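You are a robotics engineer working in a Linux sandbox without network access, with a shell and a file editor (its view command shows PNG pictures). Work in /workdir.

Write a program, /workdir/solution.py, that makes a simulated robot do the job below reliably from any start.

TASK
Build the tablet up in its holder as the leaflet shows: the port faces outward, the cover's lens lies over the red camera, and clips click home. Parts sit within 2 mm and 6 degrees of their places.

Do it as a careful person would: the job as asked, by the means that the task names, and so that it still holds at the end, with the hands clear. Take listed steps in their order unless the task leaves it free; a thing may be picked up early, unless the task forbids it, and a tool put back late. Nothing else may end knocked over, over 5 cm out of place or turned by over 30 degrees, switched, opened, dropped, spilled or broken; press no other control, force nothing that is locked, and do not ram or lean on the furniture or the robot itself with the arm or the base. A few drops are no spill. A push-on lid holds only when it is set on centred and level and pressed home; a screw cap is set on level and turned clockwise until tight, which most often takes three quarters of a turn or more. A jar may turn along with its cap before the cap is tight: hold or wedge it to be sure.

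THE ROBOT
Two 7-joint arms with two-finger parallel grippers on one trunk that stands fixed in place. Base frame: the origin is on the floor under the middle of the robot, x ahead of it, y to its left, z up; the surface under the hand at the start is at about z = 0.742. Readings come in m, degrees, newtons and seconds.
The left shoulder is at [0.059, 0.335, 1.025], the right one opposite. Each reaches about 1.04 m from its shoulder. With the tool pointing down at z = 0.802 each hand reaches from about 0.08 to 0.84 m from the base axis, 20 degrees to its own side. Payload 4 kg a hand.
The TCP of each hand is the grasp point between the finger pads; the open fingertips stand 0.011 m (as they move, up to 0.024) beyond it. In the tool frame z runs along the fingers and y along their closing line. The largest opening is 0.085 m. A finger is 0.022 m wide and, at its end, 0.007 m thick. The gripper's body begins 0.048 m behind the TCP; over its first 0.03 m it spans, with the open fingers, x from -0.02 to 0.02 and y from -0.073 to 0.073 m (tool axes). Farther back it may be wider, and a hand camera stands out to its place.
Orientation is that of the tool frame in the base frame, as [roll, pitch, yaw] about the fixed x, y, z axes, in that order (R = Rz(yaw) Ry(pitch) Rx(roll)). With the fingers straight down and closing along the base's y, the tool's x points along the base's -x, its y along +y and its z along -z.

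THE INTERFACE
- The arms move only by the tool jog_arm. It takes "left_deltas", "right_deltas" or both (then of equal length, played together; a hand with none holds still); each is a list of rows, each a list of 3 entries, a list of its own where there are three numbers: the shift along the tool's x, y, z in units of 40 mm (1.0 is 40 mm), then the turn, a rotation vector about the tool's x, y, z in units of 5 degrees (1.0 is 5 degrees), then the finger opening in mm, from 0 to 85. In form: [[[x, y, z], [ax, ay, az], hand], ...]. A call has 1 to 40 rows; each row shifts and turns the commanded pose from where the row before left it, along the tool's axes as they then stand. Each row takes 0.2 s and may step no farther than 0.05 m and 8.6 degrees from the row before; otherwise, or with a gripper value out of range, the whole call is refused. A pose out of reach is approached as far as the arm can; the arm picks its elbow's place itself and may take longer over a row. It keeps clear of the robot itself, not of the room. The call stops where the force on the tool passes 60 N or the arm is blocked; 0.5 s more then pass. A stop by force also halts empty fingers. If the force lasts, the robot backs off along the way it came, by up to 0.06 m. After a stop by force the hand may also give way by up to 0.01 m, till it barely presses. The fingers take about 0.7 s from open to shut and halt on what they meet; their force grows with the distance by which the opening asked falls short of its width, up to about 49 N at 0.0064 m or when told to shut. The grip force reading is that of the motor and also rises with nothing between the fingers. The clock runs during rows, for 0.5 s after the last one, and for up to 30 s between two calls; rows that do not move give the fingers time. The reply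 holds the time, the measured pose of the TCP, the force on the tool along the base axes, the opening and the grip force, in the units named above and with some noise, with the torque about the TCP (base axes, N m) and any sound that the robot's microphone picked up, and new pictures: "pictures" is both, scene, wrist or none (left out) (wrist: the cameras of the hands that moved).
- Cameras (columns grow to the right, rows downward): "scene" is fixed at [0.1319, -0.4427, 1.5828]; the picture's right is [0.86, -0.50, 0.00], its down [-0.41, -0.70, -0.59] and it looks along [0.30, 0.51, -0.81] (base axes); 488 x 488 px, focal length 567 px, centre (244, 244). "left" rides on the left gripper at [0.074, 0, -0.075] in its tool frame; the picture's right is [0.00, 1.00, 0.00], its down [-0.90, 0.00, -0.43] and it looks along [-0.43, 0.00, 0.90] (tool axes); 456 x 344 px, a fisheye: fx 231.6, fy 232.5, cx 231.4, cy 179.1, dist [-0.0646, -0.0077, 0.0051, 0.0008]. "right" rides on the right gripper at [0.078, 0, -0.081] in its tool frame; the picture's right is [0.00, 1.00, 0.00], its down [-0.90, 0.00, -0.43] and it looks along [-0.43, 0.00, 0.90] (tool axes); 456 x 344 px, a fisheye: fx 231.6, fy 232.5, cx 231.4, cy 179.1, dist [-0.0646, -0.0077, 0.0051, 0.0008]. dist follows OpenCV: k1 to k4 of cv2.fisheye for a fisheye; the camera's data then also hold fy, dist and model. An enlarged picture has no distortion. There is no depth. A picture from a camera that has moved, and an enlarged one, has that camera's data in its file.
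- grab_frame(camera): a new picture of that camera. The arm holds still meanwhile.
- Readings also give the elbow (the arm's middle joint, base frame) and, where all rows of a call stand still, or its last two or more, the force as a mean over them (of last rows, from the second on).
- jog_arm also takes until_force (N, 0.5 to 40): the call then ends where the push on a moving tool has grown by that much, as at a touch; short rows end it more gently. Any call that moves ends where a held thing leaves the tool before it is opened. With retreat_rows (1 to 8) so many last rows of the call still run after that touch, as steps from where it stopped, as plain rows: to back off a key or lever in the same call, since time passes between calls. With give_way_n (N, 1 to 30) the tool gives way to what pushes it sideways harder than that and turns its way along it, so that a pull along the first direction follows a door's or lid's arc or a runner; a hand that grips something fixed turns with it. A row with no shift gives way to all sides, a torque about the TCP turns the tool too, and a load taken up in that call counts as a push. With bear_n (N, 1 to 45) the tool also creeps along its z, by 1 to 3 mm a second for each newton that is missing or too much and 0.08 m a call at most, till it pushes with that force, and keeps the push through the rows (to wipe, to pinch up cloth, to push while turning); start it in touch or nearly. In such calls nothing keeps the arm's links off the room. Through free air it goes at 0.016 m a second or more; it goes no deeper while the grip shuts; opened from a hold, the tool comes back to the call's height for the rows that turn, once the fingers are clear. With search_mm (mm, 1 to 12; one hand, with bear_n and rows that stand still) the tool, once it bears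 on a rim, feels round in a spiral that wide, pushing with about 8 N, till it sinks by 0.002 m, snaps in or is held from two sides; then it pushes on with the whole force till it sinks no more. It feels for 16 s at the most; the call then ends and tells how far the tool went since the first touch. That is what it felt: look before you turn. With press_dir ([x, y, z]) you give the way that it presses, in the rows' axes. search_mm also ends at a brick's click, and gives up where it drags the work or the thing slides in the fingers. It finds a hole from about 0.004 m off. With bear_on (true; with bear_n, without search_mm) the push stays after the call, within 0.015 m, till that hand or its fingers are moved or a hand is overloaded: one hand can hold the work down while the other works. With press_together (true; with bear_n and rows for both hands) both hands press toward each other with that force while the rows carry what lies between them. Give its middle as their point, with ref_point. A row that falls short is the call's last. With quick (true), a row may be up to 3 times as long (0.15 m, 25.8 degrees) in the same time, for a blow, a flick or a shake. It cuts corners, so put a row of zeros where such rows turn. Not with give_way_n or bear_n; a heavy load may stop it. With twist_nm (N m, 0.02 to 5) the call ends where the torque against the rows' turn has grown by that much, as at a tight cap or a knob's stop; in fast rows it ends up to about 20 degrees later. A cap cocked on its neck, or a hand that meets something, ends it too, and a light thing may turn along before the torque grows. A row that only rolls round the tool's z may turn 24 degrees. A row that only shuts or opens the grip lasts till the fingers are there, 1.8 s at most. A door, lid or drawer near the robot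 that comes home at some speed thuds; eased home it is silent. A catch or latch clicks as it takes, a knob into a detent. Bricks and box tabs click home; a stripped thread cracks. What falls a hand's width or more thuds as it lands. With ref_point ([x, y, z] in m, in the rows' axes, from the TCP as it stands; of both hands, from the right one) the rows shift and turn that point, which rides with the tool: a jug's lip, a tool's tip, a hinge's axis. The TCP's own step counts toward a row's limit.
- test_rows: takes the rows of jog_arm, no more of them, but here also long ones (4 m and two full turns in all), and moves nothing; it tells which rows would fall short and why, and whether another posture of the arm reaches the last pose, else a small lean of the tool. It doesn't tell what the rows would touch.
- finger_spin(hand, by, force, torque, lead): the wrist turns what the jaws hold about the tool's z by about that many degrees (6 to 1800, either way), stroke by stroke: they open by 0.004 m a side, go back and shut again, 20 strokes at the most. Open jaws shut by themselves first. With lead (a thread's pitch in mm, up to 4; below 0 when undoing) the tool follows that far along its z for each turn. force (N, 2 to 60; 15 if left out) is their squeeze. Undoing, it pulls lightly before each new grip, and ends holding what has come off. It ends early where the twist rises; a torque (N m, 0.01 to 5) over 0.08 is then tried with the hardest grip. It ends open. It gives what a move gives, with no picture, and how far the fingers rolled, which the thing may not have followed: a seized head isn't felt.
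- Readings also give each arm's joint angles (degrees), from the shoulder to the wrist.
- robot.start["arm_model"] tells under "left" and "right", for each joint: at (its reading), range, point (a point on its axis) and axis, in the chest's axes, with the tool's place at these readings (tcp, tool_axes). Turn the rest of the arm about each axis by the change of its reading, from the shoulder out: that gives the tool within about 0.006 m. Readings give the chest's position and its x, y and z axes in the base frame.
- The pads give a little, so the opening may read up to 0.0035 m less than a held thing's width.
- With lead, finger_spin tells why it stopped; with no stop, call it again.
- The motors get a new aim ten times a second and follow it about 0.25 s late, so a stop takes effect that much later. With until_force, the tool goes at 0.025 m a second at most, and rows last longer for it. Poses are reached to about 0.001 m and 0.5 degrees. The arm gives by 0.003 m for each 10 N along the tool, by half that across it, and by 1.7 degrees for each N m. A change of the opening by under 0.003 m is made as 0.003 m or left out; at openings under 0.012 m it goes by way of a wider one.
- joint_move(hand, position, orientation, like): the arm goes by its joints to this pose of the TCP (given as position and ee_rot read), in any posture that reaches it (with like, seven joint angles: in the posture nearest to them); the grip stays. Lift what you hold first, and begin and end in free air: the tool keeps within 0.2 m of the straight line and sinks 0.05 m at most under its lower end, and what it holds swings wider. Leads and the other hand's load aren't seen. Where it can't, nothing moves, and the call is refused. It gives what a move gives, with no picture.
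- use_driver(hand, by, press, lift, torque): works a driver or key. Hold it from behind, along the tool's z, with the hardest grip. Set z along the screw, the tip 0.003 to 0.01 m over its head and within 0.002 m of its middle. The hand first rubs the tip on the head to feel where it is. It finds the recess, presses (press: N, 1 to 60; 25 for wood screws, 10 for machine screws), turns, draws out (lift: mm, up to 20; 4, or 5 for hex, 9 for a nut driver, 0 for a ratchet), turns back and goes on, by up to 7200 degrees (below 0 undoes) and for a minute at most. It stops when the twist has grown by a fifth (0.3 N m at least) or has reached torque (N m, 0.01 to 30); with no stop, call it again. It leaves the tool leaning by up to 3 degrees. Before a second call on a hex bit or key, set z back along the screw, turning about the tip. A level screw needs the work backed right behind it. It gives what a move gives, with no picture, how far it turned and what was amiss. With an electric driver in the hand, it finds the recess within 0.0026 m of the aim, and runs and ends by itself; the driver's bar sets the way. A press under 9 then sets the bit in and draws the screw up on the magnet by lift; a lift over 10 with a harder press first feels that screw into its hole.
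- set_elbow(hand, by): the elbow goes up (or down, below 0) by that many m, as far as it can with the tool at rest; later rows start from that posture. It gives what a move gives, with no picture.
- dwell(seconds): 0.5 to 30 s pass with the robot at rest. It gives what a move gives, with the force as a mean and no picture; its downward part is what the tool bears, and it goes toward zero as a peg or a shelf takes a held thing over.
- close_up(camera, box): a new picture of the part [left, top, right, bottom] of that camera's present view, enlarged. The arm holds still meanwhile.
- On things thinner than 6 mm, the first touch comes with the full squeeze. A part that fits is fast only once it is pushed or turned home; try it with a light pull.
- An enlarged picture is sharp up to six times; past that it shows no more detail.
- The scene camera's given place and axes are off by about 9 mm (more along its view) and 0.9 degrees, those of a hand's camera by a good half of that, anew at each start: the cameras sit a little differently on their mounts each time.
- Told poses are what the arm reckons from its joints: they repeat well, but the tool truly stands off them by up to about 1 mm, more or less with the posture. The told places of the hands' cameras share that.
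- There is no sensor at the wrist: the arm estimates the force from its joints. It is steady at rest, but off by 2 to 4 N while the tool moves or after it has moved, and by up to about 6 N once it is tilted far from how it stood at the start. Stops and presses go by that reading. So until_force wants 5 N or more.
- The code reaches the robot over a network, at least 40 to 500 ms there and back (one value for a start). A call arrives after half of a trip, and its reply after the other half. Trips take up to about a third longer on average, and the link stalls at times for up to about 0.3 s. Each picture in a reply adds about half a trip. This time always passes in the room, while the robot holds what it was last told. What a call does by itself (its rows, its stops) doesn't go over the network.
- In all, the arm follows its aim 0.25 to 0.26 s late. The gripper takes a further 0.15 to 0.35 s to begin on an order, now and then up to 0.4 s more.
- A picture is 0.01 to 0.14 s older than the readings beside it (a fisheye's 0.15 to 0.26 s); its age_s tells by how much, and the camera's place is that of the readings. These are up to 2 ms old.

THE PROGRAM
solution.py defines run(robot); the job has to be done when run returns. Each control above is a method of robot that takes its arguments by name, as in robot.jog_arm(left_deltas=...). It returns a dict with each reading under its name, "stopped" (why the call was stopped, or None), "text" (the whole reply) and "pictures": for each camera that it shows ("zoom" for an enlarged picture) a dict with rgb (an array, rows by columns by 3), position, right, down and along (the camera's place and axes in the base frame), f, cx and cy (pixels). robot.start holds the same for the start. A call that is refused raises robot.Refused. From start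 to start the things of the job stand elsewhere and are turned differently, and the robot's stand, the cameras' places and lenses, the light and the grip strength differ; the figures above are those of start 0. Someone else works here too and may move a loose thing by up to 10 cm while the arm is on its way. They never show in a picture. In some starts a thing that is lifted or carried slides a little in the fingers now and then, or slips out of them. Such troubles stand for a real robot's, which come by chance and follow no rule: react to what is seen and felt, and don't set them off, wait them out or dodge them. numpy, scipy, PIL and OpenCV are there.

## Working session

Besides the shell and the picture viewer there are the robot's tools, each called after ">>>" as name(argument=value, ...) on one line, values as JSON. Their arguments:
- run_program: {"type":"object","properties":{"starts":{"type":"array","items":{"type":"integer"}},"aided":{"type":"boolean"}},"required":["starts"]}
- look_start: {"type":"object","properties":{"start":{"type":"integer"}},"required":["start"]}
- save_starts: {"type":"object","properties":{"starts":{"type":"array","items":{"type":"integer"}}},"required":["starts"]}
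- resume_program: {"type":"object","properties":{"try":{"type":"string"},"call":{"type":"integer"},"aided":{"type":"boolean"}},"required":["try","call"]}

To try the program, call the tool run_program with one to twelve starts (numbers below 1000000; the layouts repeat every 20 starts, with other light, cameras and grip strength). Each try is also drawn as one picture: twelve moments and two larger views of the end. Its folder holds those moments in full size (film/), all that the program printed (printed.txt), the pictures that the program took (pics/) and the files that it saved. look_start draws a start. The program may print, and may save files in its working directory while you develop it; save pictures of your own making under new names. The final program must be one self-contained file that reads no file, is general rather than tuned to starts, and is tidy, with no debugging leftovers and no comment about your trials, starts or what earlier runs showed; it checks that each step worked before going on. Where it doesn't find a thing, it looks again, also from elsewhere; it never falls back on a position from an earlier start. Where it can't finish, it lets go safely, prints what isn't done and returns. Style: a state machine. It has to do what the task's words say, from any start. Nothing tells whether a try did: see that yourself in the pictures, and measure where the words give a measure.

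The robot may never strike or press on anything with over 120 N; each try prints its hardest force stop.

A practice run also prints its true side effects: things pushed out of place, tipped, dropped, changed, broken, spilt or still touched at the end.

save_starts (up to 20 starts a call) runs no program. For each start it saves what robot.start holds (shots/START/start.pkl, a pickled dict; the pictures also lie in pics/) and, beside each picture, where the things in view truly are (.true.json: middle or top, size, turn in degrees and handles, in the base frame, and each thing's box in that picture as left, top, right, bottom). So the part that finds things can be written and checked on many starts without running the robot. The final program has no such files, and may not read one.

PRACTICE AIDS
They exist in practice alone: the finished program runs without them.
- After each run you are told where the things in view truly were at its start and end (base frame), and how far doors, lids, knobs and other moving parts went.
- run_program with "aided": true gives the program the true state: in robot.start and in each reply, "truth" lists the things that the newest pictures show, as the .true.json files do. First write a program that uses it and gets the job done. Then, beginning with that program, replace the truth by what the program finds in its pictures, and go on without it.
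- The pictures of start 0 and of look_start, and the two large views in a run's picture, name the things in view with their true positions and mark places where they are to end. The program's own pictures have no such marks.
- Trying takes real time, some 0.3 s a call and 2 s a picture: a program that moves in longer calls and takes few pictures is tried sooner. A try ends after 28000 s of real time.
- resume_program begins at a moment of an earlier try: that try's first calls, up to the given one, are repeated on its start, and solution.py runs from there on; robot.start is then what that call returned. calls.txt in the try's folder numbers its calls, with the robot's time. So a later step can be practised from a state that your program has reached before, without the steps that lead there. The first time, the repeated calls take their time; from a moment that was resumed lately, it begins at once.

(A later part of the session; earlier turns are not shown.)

View /workdir/w/a.png

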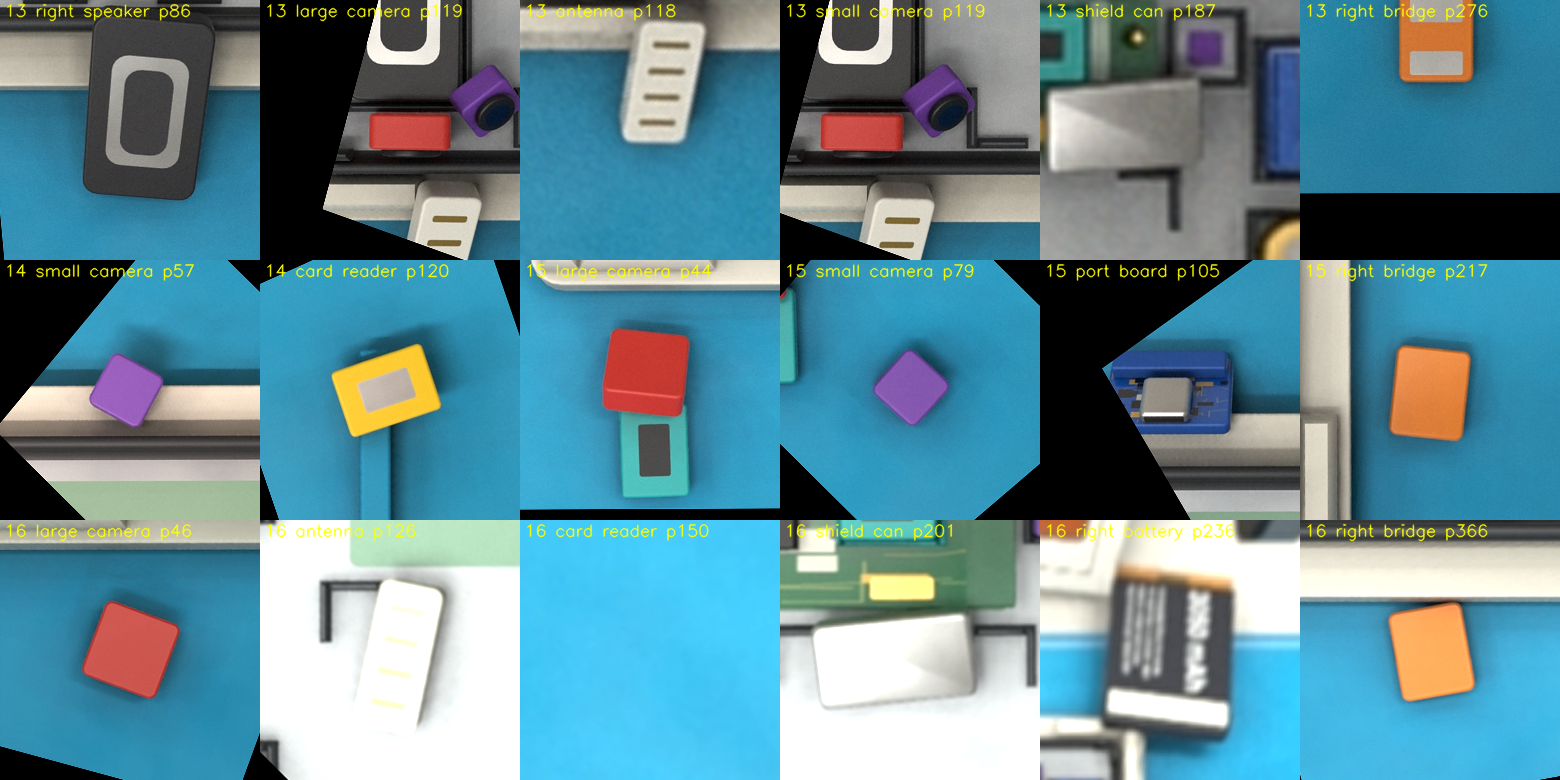

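```bash
cd /workdir; wc -l src/*.py; cat src/a_geometry.py src/b_models.py
```

```text
  194 src/a_geometry.py
  159 src/b_models.py
  260 src/c_vision.py
  232 src/d_arm.py
   64 src/e_setup.py
  116 src/f_grips.py
  554 src/g_job.py
 1579 total
import itertools
from dataclasses import dataclass
from enum import Enum, auto

import cv2
import numpy as np
from scipy.optimize import least_squares
from scipy.spatial.transform import Rotation


# ----------------------------------------------------------------- geometry

def frame(rotation=np.eye(3), position=(0, 0, 0)):
    out = np.eye(4)
    out[:3, :3] = rotation
    out[:3, 3] = position
    return out


def pose(x=0.0, y=0.0, z=0.0, yaw=0.0):
    c, s = np.cos(np.radians(yaw)), np.sin(np.radians(yaw))
    return np.array([[c, -s, 0, x], [s, c, 0, y], [0, 0, 1, z], [0, 0, 0, 1.0]])


def twist(six):
    """The frame for a shift (mm) and a rotation vector (degrees)."""
    return frame(cv2.Rodrigues(np.radians(np.asarray(six[3:], float)))[0], six[:3])


def untwist(t):
    return np.r_[t[:3, 3], Rotation.from_matrix(t[:3, :3]).as_rotvec(degrees=True)]


def inverse(t):
    return frame(t[:3, :3].T, -t[:3, :3].T @ t[:3, 3])


def apply(t, points):
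    return np.asarray(points) @ t[:3, :3].T + t[:3, 3]


def lifted(t, by):
    return pose(z=by) @ t


def yaw_of(t):
    return np.degrees(np.arctan2(t[1, 0], t[0, 0]))


def tilt_of(t):
    return np.degrees(np.arccos(np.clip(t[2, 2], -1, 1)))


def levelled(t):
    return pose(*t[:3, 3], yaw_of(t))


def wrap(angle, period=360.0):
    return (angle + period / 2) % period - period / 2


def apart(a, b):
    """The level distance between two frames."""
    return float(np.linalg.norm(a[:2, 3] - b[:2, 3]))


def unit(vector):
    return vector / np.linalg.norm(vector)


def lattice(xs, ys, z=0.0):
    x, y = np.meshgrid(xs, ys)
    return np.stack([x, y, np.full_like(x, z, dtype=float)], -1)


class Solid:
    """An upright prism with rounded corners; with no height it is a print on what lies below.

    `trust` weighs its edges in a fit. A bevelled top rises by `ridge` over the edges that are seen.
    """

    def __init__(self, colour, x, y, w, h, bottom, top=None, radius=0.0, trust=1.0, ridge=0.0):
        self.colour, self.trust, self.ridge = colour, trust, ridge
        self.bottom = bottom
        self.top = bottom + 0.02 if top is None else top
        self.middle, self.half = np.array([x, y], float), np.array([w, h]) / 2
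        self.radius = radius
        angles = np.radians(np.arange(0, 360, 15 if radius else 90))
        self.normals = np.c_[np.cos(angles), np.sin(angles)]
        self.offsets = self.normals @ self.middle + abs(self.normals) @ (self.half - radius) + radius

    def moved(self, x, y, z):
        return Solid(self.colour, *(self.middle + (x, y)), *(2 * self.half), self.bottom + z, self.top + z,
                     self.radius, self.trust, self.ridge)

    def outline(self, step):
        """Points along the outline, sharp corners left out, and their outward normals."""
        core = self.half - self.radius
        points, normals = [], []
        for quarter in range(4):
            axis = quarter % 2
            out = np.eye(2)[axis] * (1 if quarter < 2 else -1)
            along = np.array([-out[1], out[0]])
            reach = core[1 - axis] - max(0.0, 0.7 - self.radius)
            count = int(2 * reach / step + 0.5)
            for k in range(count):
                points.append(out * self.half[axis] + along * reach * ((2 * k + 1) / count - 1))
                normals.append(out)
            count = int(np.pi / 2 * self.radius / step + 0.5) if self.radius > 1.4 else 0
            for k in range(count):
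                angle = np.pi / 2 * (k + 0.5) / count
                normals.append(out * np.cos(angle) + along * np.sin(angle))
                points.append(core * (out + along) + self.radius * normals[-1])
        return np.reshape(points, (-1, 2)) + self.middle, np.reshape(normals, (-1, 2))

    def entry(self, origins, rays):
        """How far each downward ray goes till it enters (inf if never), and if by the top."""
        upper = (self.top - origins[:, 2]) / rays[:, 2]
        lower = (self.bottom - origins[:, 2]) / rays[:, 2]
        a = origins[:, :2] + upper[:, None] * rays[:, :2]
        b = origins[:, :2] + lower[:, None] * rays[:, :2]
        near = np.flatnonzero(((np.minimum(a, b) <= self.middle + self.half)
                               & (np.maximum(a, b) >= self.middle - self.half)).all(1))
        distance, by_top = np.full(len(rays), np.inf), np.zeros(len(rays), bool)
        if len(near):
            out_a = a[near] @ self.normals.T - self.offsets
            out_b = b[near] @ self.normals.T - self.offsets
            cut = out_a / np.where(out_a == out_b, 1e-9, out_a - out_b)
            enter = np.where(out_a > 0, np.where(out_b > 0, 2.0, cut), 0.0).max(1)
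            leave = np.where((out_a <= 0) & (out_b > 0), cut, 1.0).min(1)
            depth = upper[near] + enter * (lower[near] - upper[near])
            distance[near] = np.where(enter <= leave, depth, np.inf)
            by_top[near] = enter == 0
        return distance, by_top


class Model:
    """A thing made of solids. Its origin lies under its middle; `period` is its symmetry."""

    def __init__(self, solids, period=360, face=None, step=0.8):
        self.solids, self.period = solids, period
        self.size = 2 * np.max([abs(s.middle) + s.half for s in solids], 0)
        self.height = max(s.top for s in solids)
        self.face = self.height if face is None else face
        self.radius = np.linalg.norm(self.size) / 2
        self.corners = lattice(*np.outer(self.size / 2, (-1, 1))).reshape(-1, 3)
        self.box = Solid('', 0, 0, *self.size, min(s.bottom for s in solids), self.height)
        points, normals, owners, trust = [], [], [], []
        for k, s in enumerate(solids):
            if not s.trust:
                continue
            xy, out = s.outline(step)
            for z, weight in [(s.top, 1.0), (s.bottom, 0.5)][:2 if s.top - s.bottom > 0.3 else 1]:
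                points += [(*p, z) for p in xy]
                normals += [(*n, 0.0) for n in out]
                owners += [k] * len(xy)
                trust += [weight * s.trust] * len(xy)
        self.points, self.normals = np.reshape(points, (-1, 3)), np.reshape(normals, (-1, 3))
        self.owners, self.trust = np.array(owners), np.array(trust)

    def footprint(self, margin, step):
        """Points that cover the model's underside and a margin round it."""
        reach = self.size / 2 + margin
        return lattice(*(np.linspace(-r, r, int(2 * r / step) + 2) for r in reach)).reshape(-1, 3)


def cast(scene, origins, rays):
    """Follows rays into a list of (model, frame).

    Gives the first solid on each ray, counted through the whole list (-1 for none),
    the distance to it, and whether it is met on its top.
    """
    origins = np.broadcast_to(origins, rays.shape)
    index, nearest = np.full(len(rays), -1), np.full(len(rays), np.inf)
    on_top, count = np.zeros(len(rays), bool), 0
    for model, at in scene:
        local_origins, local_rays = apply(inverse(at), origins), rays @ at[:3, :3]
        local_rays[:, 2] = np.minimum(local_rays[:, 2], -1e-3)
        near = np.flatnonzero(model.box.entry(local_origins, local_rays)[0] < np.inf)
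        local_origins, local_rays = local_origins[near], local_rays[near]
        for number, solid in enumerate(model.solids if len(near) else (), count):
            distance, by_top = solid.entry(local_origins, local_rays)
            closer = distance < nearest[near]
            hit = near[closer]
            index[hit], nearest[hit], on_top[hit] = number, distance[closer], by_top[closer]
        count += len(model.solids)
    return index, nearest, on_top


def highest(scene, points):
    """The height of the scene over each of the points (-inf where there is nothing)."""
    origins = np.c_[points[:, :2], np.full(len(points), 2000.0)]
    index, distance, _ = cast(scene, origins, np.tile([0.0, 0.0, -1.0], (len(points), 1)))
    return 2000.0 - distance + np.array([s.ridge for model, _ in scene for s in model.solids])[index]


# ------------------------------------------------------------------- the kit

COLOURS = {
    'black': (52, 51, 51), 'floor': (135, 135, 135), 'cream': (170, 165, 155),
    'white': (192, 187, 177), 'steel': (158, 155, 152), 'gold': (180, 145, 76),
    'red': (154, 55, 51), 'purple': (89, 61, 116), 'blue': (47, 76, 133),
    'glass': (10, 14, 33), 'teal': (48, 130, 127), 'yellow': (196, 165, 51),
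    'orange': (198, 112, 48), 'amber': (160, 108, 48), 'green': (52, 92, 60),
    'pale green': (107, 132, 112), 'chrome': (175, 172, 168), 'finger': (30, 30, 30),
}
METALS = {'steel': 0.9, 'gold': 0.9, 'chrome': 0.6}      # how much their brightness varies


def fence(colour, x, y, w, h, bottom, top, wall, ridge):
    """Four bars round an opening of w by h."""
    dx, dy = (w + wall) / 2, (h + wall) / 2
    bars = [(x + s * dx, y, wall, h + 2 * wall) for s in (-1, 1)] + [(x, y + s * dy, w + 2 * wall, wall) for s in (-1, 1)]
    return [Solid(colour, *bar, bottom, top, trust=0.5, ridge=ridge) for bar in bars]


def tablet_model():
    """The frame in its holder; the origin is on the frame's floor, the main board's side is +y."""
    pockets = [('black', -81, -30, 22, 36, 4.6), ('black', 81, -30, 22, 36, 4.6), ('red', -78, 42, 15, 15, 4.9),
               ('white', -83, 10, 12, 28, 2.9), ('purple', 64.5, 45, 11, 11, 4.8), ('blue', 85, 33, 18, 24, 4.9),
               ('gold', 81, 5, 13, 13, 4)]
    solids = [Solid('cream', 0, 0, 223.5, 143.5, -12, -3, 5, trust=0.2),
              Solid('floor', 0, 0, 200, 120, -3, 0, trust=0),
              Solid('pale green', 0, 39, 108, 30, 0, radius=1.5)]
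    solids += fence('black', 0, 0, 195.6, 115.6, -2.9, 2.4, 4.7, 0.6)
    for colour, x, y, w, h, inset in pockets:
        solids.append(Solid(colour, x, y, w - inset, h - inset, 0, radius=4.4 if colour == 'gold' else 0.8))
        solids += fence('black', x, y, w + 0.5, h + 0.5, 0, 1.4, 2.1, 1.0)
    for sx, sy in itertools.product((-1, 1), repeat=2):
        for x in (-33, 33):
            solids.append(Solid('black', x + sx * 25.35, -18 + sy * 33.3, 2.2, 12, 0, 1.4, trust=0.5, ridge=1.0))
            solids.append(Solid('black', x + sx * 20.3, -18 + sy * 38.3, 12, 2.2, 0, 1.4, trust=0.5, ridge=1.0))
        solids.append(Solid('black', sx * 98.5, sy * 54, 2.5, 5, 0, 6.5, trust=0))
        solids.append(Solid('black', sx * 94, sy * 58.5, 5, 2.5, 0, 6.5, trust=0))
        solids.append(Solid('cream', sx * 106.5, sy * 53.5, 6, 31, -3, 1, trust=0))
        solids.append(Solid('cream', sx * 90, sy * 66.5, 26, 6, -3, 1, trust=0))
    solids += [Solid('gold', x, 47, 3, 3, 0, 6, 1.5, trust=0) for x in (-50, 50)]
    return Model(solids, face=0.5, step=1.5)


def camera_model(colour, side, height, lens, glass):
    return Model([Solid(colour, 0, 0, side, side, 0, height - 2.1, 1.5, ridge=0.5),
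                  Solid('black', 0, 0, lens, lens, height - 1.6, height - 0.6, lens / 2),
                  Solid('glass', 0, 0, glass, glass, height - 0.1, radius=glass / 2, trust=0.2)], 90, step=0.5)


def module_model(colour, top):
    return Model([Solid(colour, 0, 0, 18.1, 13.1, 0, 4.1, 1, ridge=0.4), Solid(top, 0, 0, 10, 6, 4.6)], 180, step=0.6)


def board_model():
    solids = [Solid('green', 0, 0, 110.1, 30.2, 0, 1.9), Solid('black', 0, 3, 26.2, 13.4, 2, 3.7, trust=0.3)]
    for side, colour in ((-1, 'yellow'), (1, 'teal')):
        solids += fence(colour, side * 31.1, 5.45, 18.9, 14.1, 2, 3.4, 1.2, 0.6)
        solids.append(Solid('gold', side * 33, -11, 12, 4, 2.1, trust=0.5))
    marks = [('white', 16.5, -1.7, 7, 4.2), ('white', 16.5, -6.1, 7.6, 3.2), ('yellow', -25.5, -5.6, 12.3, 5.2),
             ('black', 1.9, -11.5, 3, 2.2)]
    return Model(solids + [Solid(*mark, 2, trust=0.5) for mark in marks], face=2, step=1.0)


def cover_model():
    solids = [Solid('orange', 0, 0, 204.8, 124.6, 0, 7.8, 7), Solid('black', 0, 0, 120, 28, 9, 20.5, 9, trust=0.5),
              Solid('black', -78, 42, 22, 22, 9, 9.6, 4)]
    for side in (-1, 1):
        solids += [Solid('black', side * 35, y, 10, 2.4, 9, 13.7, trust=0.5) for y in (-36.3, -47.7)]
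        solids.append(Solid('black', side * 56.5, -42, 2.2, 9, 9, 13, trust=0.3))
    return Model(solids, face=10, step=1.5)


def port_model():
    """The socket points along +x; the printed pads and chips are its clearest marks."""
    solids = [Solid('blue', 0, 0, 17.8, 23.75, 0, 2.5, 1.5, ridge=0.5), Solid('blue', -5.5, 0, 4.7, 22.4, 2.6, 6),
              Solid('steel', 4.1, 0, 9.4, 8.8, 2.6, 5.6, 0.8, trust=0.3)]
    marks = [('white', 4.8, -9.45, 2, 2.25), ('yellow', -1.4, 6.8, 1.15, 3.4), ('yellow', 6.5, -5.6, 1.4, 2.3),
             ('black', 3.8, 7.3, 1, 3.1), ('black', 1.1, -8.4, 2.2, 2.8)]
    return Model(solids + [Solid(*mark, 3, radius=0.4, trust=1.5) for mark in marks], face=3, step=0.5)


def pen_model():
    """Flat slices through the pen's axis and along its crest; its flanks mirror the ground, its black tips are clear."""
    solids = [Solid('chrome', 0, 0, 95.3, 7.6, 3.65, trust=0.06), Solid('chrome', 0, 0, 93.8, 4, 7, trust=0.5, ridge=0.9)]
    for side in (-1, 1):
        solids += [Solid('black', side * x, 0, 2.62, w, 3.65, trust=1.5) for x, w in ((48.95, 6.55), (51.55, 5.5), (54.15, 4.45))]
        solids.append(Solid('black', side * 48.4, 0, 3, 4, 6.9))
    return Model(solids, 180, face=5, step=0.4)


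TABLET, BOARD, PORT, COVER, PEN = tablet_model(), board_model(), port_model(), cover_model(), pen_model()
SPEAKER = Model([Solid('black', 0, 0, 22, 36, 0, 6.4, 3, ridge=0.5), Solid('steel', 0, 0, 14, 22, 6.9, radius=3.3),
                 Solid('black', 0, 0, 9, 17, 6.95, radius=3)], 180)
ANTENNA = Model([Solid('white', 0, 0, 12.2, 28.2, 0, 5.4, 2, ridge=0.5)]
                + [Solid('gold', 0, y, 7, 1.6, 5.9, trust=0.5) for y in (-9, -3, 3, 9)], 180, step=0.6)
MOTOR = Model([Solid('gold', 0, 0, 12.7, 12.7, 0, 5.5, 6.35, ridge=0.5), Solid('steel', 0, 0, 7.2, 7.2, 6, radius=3.6)],
              15, step=0.5)
LARGE_CAMERA, SMALL_CAMERA = camera_model('red', 15, 8, 11.4, 7.4), camera_model('purple', 11, 7, 8.4, 5.4)
MODEM, READER = module_model('teal', 'black'), module_model('yellow', 'steel')
SHIELD = Model([Solid('steel', 0, 0, 29.8, 16.9, 0, 4, 1, ridge=0.5)], 180)
BATTERY = Model([Solid('black', 0, -4, 48, 66, 0, 5.2, 2, ridge=0.7), Solid('amber', 0, 33.1, 48, 8.2, 0, 1.7),
                 Solid('gold', 0, 33, 12, 4, 2.1, trust=0.3), Solid('white', 0, -29.3, 44, 9, 5.9)], step=1.2)
BRIDGE = Model([Solid('orange', 0, 0, 14.1, 17.1, 0, 3.4, 1, ridge=0.5)]
               + [Solid('steel', 0, y, 10, 4.5, 4) for y in (-5, 5)], 180, step=0.6)


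@dataclass(eq=False)
class Part:
    """A step of the leaflet: what goes where, and how it is handled."""

    name: str
    model: Model
    place: tuple              # x, y and z of its underside in the tablet
    widths: tuple             # across x and across y; None where it is not gripped that way
    rim: float                # height of the gripped faces
    top: float                # height at which it is pressed
    clip: float = 0.0         # how high its clips hold it till they click
    drop: float = 0.8         # how far it may fall into its place
    lowest: float = -1.2      # the fingertips stay above this height on it
    proof: float = 0.55       # the share of its edges that has to be seen
    host: Model = None        # the loose part that bears its socket

    @property
    def slot(self):
        return pose(*self.place)

    @property
    def thin(self):
        """Whether it is too low for the flats of upright fingers."""
        return self.rim < 3


PARTS = [
    Part('left speaker', SPEAKER, (-81, -30, 0), (22, 36), 7, 7),
    Part('right speaker', SPEAKER, (81, -30, 0), (22, 36), 7, 7),
    Part('large camera', LARGE_CAMERA, (-78, 42, 0), (15, 15), 6.4, 8),
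    Part('antenna', ANTENNA, (-83, 10, 0), (12, 28), 6, 6),
    Part('small camera', SMALL_CAMERA, (64.5, 45, 0), (11, 11), 5.4, 7),
    Part('port board', PORT, (85, 33, 0), (17.5, 23), 5.7, 5.8, proof=0.5),
    Part('vibration motor', MOTOR, (81, 5, 0), (12.6, 12.6), 6, 6),
    Part('main board', BOARD, (0, 39.5, 0), (None, 30), 2, 4, drop=4.5, proof=0.5),
    Part('modem', MODEM, (31, 45, 2), (18, 13), 4.5, 4.8, clip=1.5, host=BOARD),
    Part('card reader', READER, (-31, 45, 2), (18, 13), 4.5, 4.8, clip=1.5, host=BOARD),
    Part('shield can', SHIELD, (0, 42.5, 2), (30, 17), 4.5, 4.6, clip=1.5, host=BOARD),
    Part('left battery', BATTERY, (-33, -18, 0), (48, None), 6, 6),
    Part('right battery', BATTERY, (33, -18, 0), (48, None), 6, 6),
    Part('left bridge', BRIDGE, (-33, 21.5, 2.4), (14, 17), 4, 4.3, clip=1.5),
    Part('right bridge', BRIDGE, (33, 21.5, 2.4), (14, 17), 4, 4.3, clip=1.5),
    Part('cover', COVER, (0, 0, 3), (None, 28), 22, 22, clip=0.9, lowest=11.5),
    Part('pen', PEN, (0, -42, 12.2), (None, 7.6), 4.6, 7.6, clip=1.5, proof=0.5),
]


def assembly(parts):
    """The tablet with these parts in their places."""
    return Model(TABLET.solids + [s.moved(*p.place) for p in parts for s in p.model.solids], face=0.5, step=1.2)
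```

```bash
cd /workdir; cat src/c_vision.py
```

```text
# -------------------------------------------------------------------- vision

WIDE, NARROW = (2.4, 1.6, 1.0, 0.6, 0.5), (0.8, 0.6, 0.5)      # how far edges are sought, round by round


class Picture:
    """A picture with its camera's frame (x right, y down, z along), colours evened out by `gain`."""

    def __init__(self, data, mount=np.eye(4), gain=1.0):
        self.data, self.gain = data, gain
        axes = Rotation.from_matrix(np.c_[data['right'], data['down'], data['along']]).as_matrix()
        self.told = frame(axes, 1000 * np.asarray(data['position']))
        self.camera = self.told @ mount
        self.image = cv2.GaussianBlur(np.float32(data['rgb'] * gain), (0, 0), 0.8)
        self.blockers = []

    @property
    def eye(self):
        return self.camera[:3, 3]

    def project(self, points, camera=None):
        camera, d = self.camera if camera is None else camera, self.data
        q = (points - camera[:3, 3]) @ camera[:3, :3]
        if d.get('model') == 'fisheye':
            r = np.hypot(q[..., 0], q[..., 1])
            angle = np.arctan2(r, q[..., 2])
            scale = angle * np.polyval([*d['dist'][::-1], 1], angle ** 2) / np.maximum(r, 1e-9)
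        else:
            scale = 1 / np.maximum(q[..., 2], 1e-3)
        focal = np.array([d['f'], d.get('fy', d['f'])])
        return q[..., :2] * scale[..., None] * focal + (d['cx'], d['cy'])

    def scale(self, point):
        """Pixels for each millimetre at that point."""
        return self.data['f'] / max((point - self.eye) @ self.camera[:3, 2], 1.0)

    def inside(self, pixels, margin=2):
        rows, columns = self.image.shape[:2]
        return ((pixels > margin) & (pixels < (columns - margin, rows - margin))).all(-1)

    def sample(self, pixels):
        at = np.float32(pixels - 0.5)
        return cv2.remap(self.image, at[..., 0], at[..., 1], cv2.INTER_LINEAR,
                         borderMode=cv2.BORDER_REPLICATE)


def likeness(image, colour, shade=0.55):
    """From 0 to 1, how well each pixel fits a colour whose brightness varies by `shade`."""
    colour = np.float32(colour)
    total, wanted = image.sum(-1, keepdims=True) + 45, colour.sum() + 45
    hue = (((image + 15) / total - (colour + 15) / wanted) ** 2).sum(-1) / 0.085 ** 2
    light = (np.log(total[..., 0] / wanted) / shade) ** 2
    return np.float32(1 / (1 + (hue + light) ** 2))


def edge_field(image, floor):
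    """The edges' direction as a doubled-angle vector whose length saturates at 1."""
    root = np.sqrt(image + 4)
    gx, gy = (cv2.Sobel(root, cv2.CV_32F, *axis, scale=0.125) for axis in ((1, 0), (0, 1)))
    xx, yy, xy = (cv2.GaussianBlur(p.sum(-1), (0, 0), 0.6) for p in (gx * gx, gy * gy, gx * gy))
    return np.dstack([xx - yy, 2 * xy]) / (xx + yy + floor ** 2)[..., None]


class Plan:
    """Part of a picture, redrawn as the plane z = 0 of `base` looks from above."""

    def __init__(self, picture, base, half, density):
        self.picture, self.base, self.density = picture, base, density
        self.counts = np.ceil(np.broadcast_to(half, 2) * density).astype(int)
        grid = lattice(*(np.arange(-n, n + 1) / density for n in self.counts))
        pixels = picture.project(apply(base, grid))
        self.seen = picture.inside(pixels)
        shrink = picture.scale(base[:3, 3]) / density
        source = picture.image
        if shrink > 1.5:
            source = cv2.GaussianBlur(source, (0, 0), 0.45 * shrink)
        at = np.float32(pixels - 0.5)
        self.image = cv2.remap(source, at[..., 0], at[..., 1], cv2.INTER_LINEAR,
                               borderMode=cv2.BORDER_REPLICATE)
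        self.edges = np.float32(edge_field(self.image, 0.3) * self.seen[..., None])
        self.colours = {}

    def colour(self, name):
        if name not in self.colours:
            self.colours[name] = likeness(self.image, COLOURS[name], METALS.get(name, 0.55)) * self.seen
        return self.colours[name]

    def match(self, model, yaw, ray):
        """How well the model, turned by yaw and seen along the ray, fits at each pixel."""
        turn = pose(z=-model.face, yaw=yaw)
        counts = np.ceil((abs(turn[:2, :2]) @ model.size / 2 + 2) * self.density + 2).astype(int)
        grid = lattice(*(np.arange(-n, n + 1) / self.density for n in counts))
        rays = np.tile(ray, (grid.size // 3, 1))
        index, _, on_top = cast([(model, turn)], grid.reshape(-1, 3) - 100 * rays, rays)
        index, on_top = index.reshape(grid.shape[:2]), on_top.reshape(grid.shape[:2])
        names = np.array([s.colour for s in model.solids] + [''])[index]
        shades = np.float32([COLOURS[s.colour] for s in model.solids] + [(0, 255, 255)])[index]
        edges = np.float32(edge_field(cv2.GaussianBlur(shades, (0, 0), 0.6), 1.0))
        crosswise = edges @ (np.cos(np.radians(2 * yaw)), np.sin(np.radians(2 * yaw))) > 0
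        sides = [edges * part[..., None] / np.linalg.norm(edges[part], axis=1).sum() for part in (crosswise, ~crosswise)]

        def spread(image, kernel):
            border = counts[1], counts[1], counts[0], counts[0]
            return cv2.matchTemplate(cv2.copyMakeBorder(image, *border, cv2.BORDER_CONSTANT),
                                     kernel, cv2.TM_CCORR)

        colours, weights = 0.0, 0.0
        for name in sorted(set(names[on_top]) - {'', 'glass'}):
            patch = np.float32((names == name) & on_top)
            weight = np.sqrt(patch.sum())
            colours = colours + weight * np.log(spread(self.colour(name), patch / patch.sum()).clip(0) + 0.03)
            weights += weight
        return np.sqrt(np.prod([spread(self.edges, side).clip(0) for side in sides], 0)) * np.exp(colours / weights)

    def search(self, model, yaws, count=1):
        """The best places of the model in this plane, as (score, frame), the best first."""
        ray = (self.base[:3, 3] - self.picture.eye) @ self.base[:3, :3]
        best, best_yaw = np.zeros(self.seen.shape, np.float32), np.zeros(self.seen.shape)
        for yaw in yaws:
            score = self.match(model, yaw, unit(ray))
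            best_yaw[score > best] = yaw
            best = np.maximum(best, score)
        found = []
        for _ in range(count):
            row, column = np.unravel_index(best.argmax(), best.shape)
            x, y = (np.array([column, row]) - self.counts) / self.density
            found.append((float(best[row, column]), self.base @ pose(x, y, -model.face, best_yaw[row, column])))
            cv2.circle(best, (int(column), int(row)), int(0.6 * model.size.min() * self.density), 0, -1)
        return found


class Edges:
    """Those edges of a model that a picture should show, and where they are found in it."""

    def __init__(self, picture, model, at, others=()):
        self.picture = picture
        scene = [(model, at), *others, *picture.blockers]
        names = np.array([s.colour for m, _ in scene for s in m.solids] + [''])
        shades = np.float32([COLOURS.get(name, (0, 0, 0)) for name in names])
        shown = np.flatnonzero(picture.inside(picture.project(apply(at, model.points)), 6))
        points, normals = model.points[shown], model.normals[shown]
        inner, _, inner_top = cast(scene, picture.eye, apply(at, points - 0.3 * normals) - picture.eye)
        outer, _, outer_top = cast(scene, picture.eye, apply(at, points + 0.7 * normals) - picture.eye)
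        keep = (inner == model.owners[shown]) & (names[inner] != names[outer]) & (names[outer] != 'finger')
        self.points, self.normals, self.trust = points[keep], normals[keep], model.trust[shown][keep]
        self.within = (shades[inner] * np.where(inner_top, 1, 0.6)[:, None])[keep]
        self.beyond = (shades[outer] * np.where(outer_top, 1, 0.6)[:, None])[keep]
        self.open = (outer < 0)[keep]
        self.signed = (~np.isin(names[inner], list(METALS)) & (inner_top | (names[inner] == 'black')))[keep]
        self.scale = picture.scale(at[:3, 3])

    def find(self, at, reach):
        """Looks for each edge across its line, up to `reach` mm from where `at` puts it."""
        if not len(self.points):
            self.pixels, self.across, self.weight = np.zeros((0, 2)), np.zeros((0, 2)), np.zeros(0)
            return
        project = self.picture.project
        pixels = project(apply(at, self.points))
        along = project(apply(at, self.points + 0.1 * np.cross((0, 0, 1), self.normals))) - pixels
        outward = project(apply(at, self.points + 0.1 * self.normals)) - pixels
        across = along[:, ::-1] * (1, -1) / np.linalg.norm(along, axis=1, keepdims=True)
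        across *= np.sign((across * outward).sum(1, keepdims=True))
        span = max(1.5, reach * self.scale)
        steps = np.arange(-np.ceil(2 * span) - 3, np.ceil(2 * span) + 4) / 2
        profile = self.picture.sample(pixels[:, None] + across[:, None] * steps[:, None])
        change, steps = profile[:, :-4] - profile[:, 4:], steps[2:-2]
        wanted = self.within - np.where(self.open[:, None], profile[:, -1], self.beyond)
        wanted /= np.linalg.norm(wanted, axis=1, keepdims=True) + 1e-6
        strength = np.where(self.signed[:, None], (change * wanted[:, None]).sum(2),
                            np.linalg.norm(change, axis=2))
        peak = (strength[:, 1:-1] >= strength[:, :-2]) & (strength[:, 1:-1] > strength[:, 2:])
        merit = np.where(peak, strength[:, 1:-1] * (1 - 0.4 * (steps[1:-1] / span) ** 2), 0)
        k, rows = merit.argmax(1) + 1, np.arange(len(pixels))
        before, top, after = (strength[rows, k + shift] for shift in (-1, 0, 1))
        offset = steps[k] + np.clip(0.25 * (before - after) / np.minimum(before - 2 * top + after, -1e-6), -0.3, 0.3)
        self.pixels, self.across = pixels + across * offset[:, None], across
        self.weight = self.trust * np.clip((merit.max(1) - 3) / 8, 0, 1)

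    def errors(self, at, camera=None):
        """How far the found edges lie from the model's, in mm."""
        pixels = self.picture.project(apply(at, self.points), camera)
        return ((pixels - self.pixels) * self.across).sum(1) / self.scale

    def residuals(self, at, reach, camera=None):
        """The errors, robustly squashed and so weighed that a picture counts as a few readings."""
        errors, knee = self.errors(at, camera), max(0.3 * reach, 0.35 / self.scale)
        squashed = np.sign(errors) * knee * np.sqrt(np.log1p((errors / knee) ** 2))
        return squashed * np.sqrt(self.weight * 16 / max(self.trust.sum(), 30)) / 0.08

    def support(self, at):
        """The share of the edges that are found where the model has them."""
        close = abs(self.errors(at)) < max(0.3, 0.7 / self.scale)
        return float((self.trust * close * (self.weight > 0.2 * self.trust)).sum() / max(self.trust.sum(), 1e-6))


def fit(pictures, model, start, sigma, others=(), reaches=WIDE[1:]):
    """Moves a model till its edges lie on those in the pictures.

    `sigma` tells how far it may lie from `start` along and about its own axes.
    Gives the frame and the share of its edges that are confirmed.
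    """
    at = start
    for number, reach in enumerate(reaches):
        if number in (0, len(reaches) - 2):
            views = [Edges(p, model, at, others) for p in pictures]
        for view in views:
            view.find(at, reach)

        def residuals(six):
            trial = start @ twist(six)
            return np.concatenate([v.residuals(trial, reach) for v in views] + [six / np.asarray(sigma)])

        at = start @ twist(least_squares(residuals, untwist(inverse(start) @ at), max_nfev=12).x)
    return at, min(view.support(at) for view in views)


def along_ray(picture, at, rise):
    """The frame that looks the same in the picture but lies higher by `rise`."""
    ray = at[:3, 3] - picture.eye
    return pose(*(ray * rise / ray[2])) @ at


def scan(picture, model, middle, half, count=1, finer=1.0):
    """The likeliest places of a model that lies, turned any way, on the level of `middle`."""
    length = model.size.max()
    density = finer * (1.4 if length < 40 else 0.8 if length < 150 else 0.5)
    yaws = np.arange(0, model.period, min(15, np.degrees(6 / density / length)))
    return Plan(picture, pose(*middle[:2], middle[2] + model.face), half, density).search(model, yaws, count)


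def pinpoint(picture, model, guess, rises=(0,)):
    """The best match of a model close to a guess, as (score, frame)."""
    density = min(4, 160 / model.size.max())
    found = [Plan(picture, lifted(along_ray(picture, guess, rise), model.face), model.size / 2 + 8, density)
             .search(model, np.arange(-4, 5) * min(2.5, 80 / model.size.max()))[0] for rise in rises]
    return max(found, key=lambda f: f[0])


def fit_freely(pictures, model, guess, others):
    """Like `fit`, for a thing that may be propped up.

    A small thing is taken as level unless it fits clearly better otherwise; one picture tells little of its height.
    """
    large = model.radius > 30
    deep, leans = large or len(pictures) > 1, np.where(model.size[::-1] > 10, 3, 0.1)
    sigma = (3, 3, 3 if deep else 0.1, *(leans if large else (0.4, 0.4)), 5)
    at, support = fit(pictures, model, guess, sigma, others, reaches=NARROW)
    if support < 0.85:
        at, support = max((at, support), fit(pictures, model, guess, sigma, others), key=lambda f: f[1])
    best = support + (0.08 if large else 0.15)
    for drop, axis in itertools.product((2, -2, 6, -6), (0, 1)):
        angle = np.degrees(2 * drop / model.size[1 - axis])
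        if deep and best < 0.85 and abs(angle) < 25:
            start = guess @ twist(np.eye(6)[3 + axis] * angle)
            trial = fit(pictures, model, start, (3, 3, 3, *leans, 5), others, reaches=WIDE)
            if trial[1] > best:
                (at, support), best = trial, trial[1]
    return at, support
```

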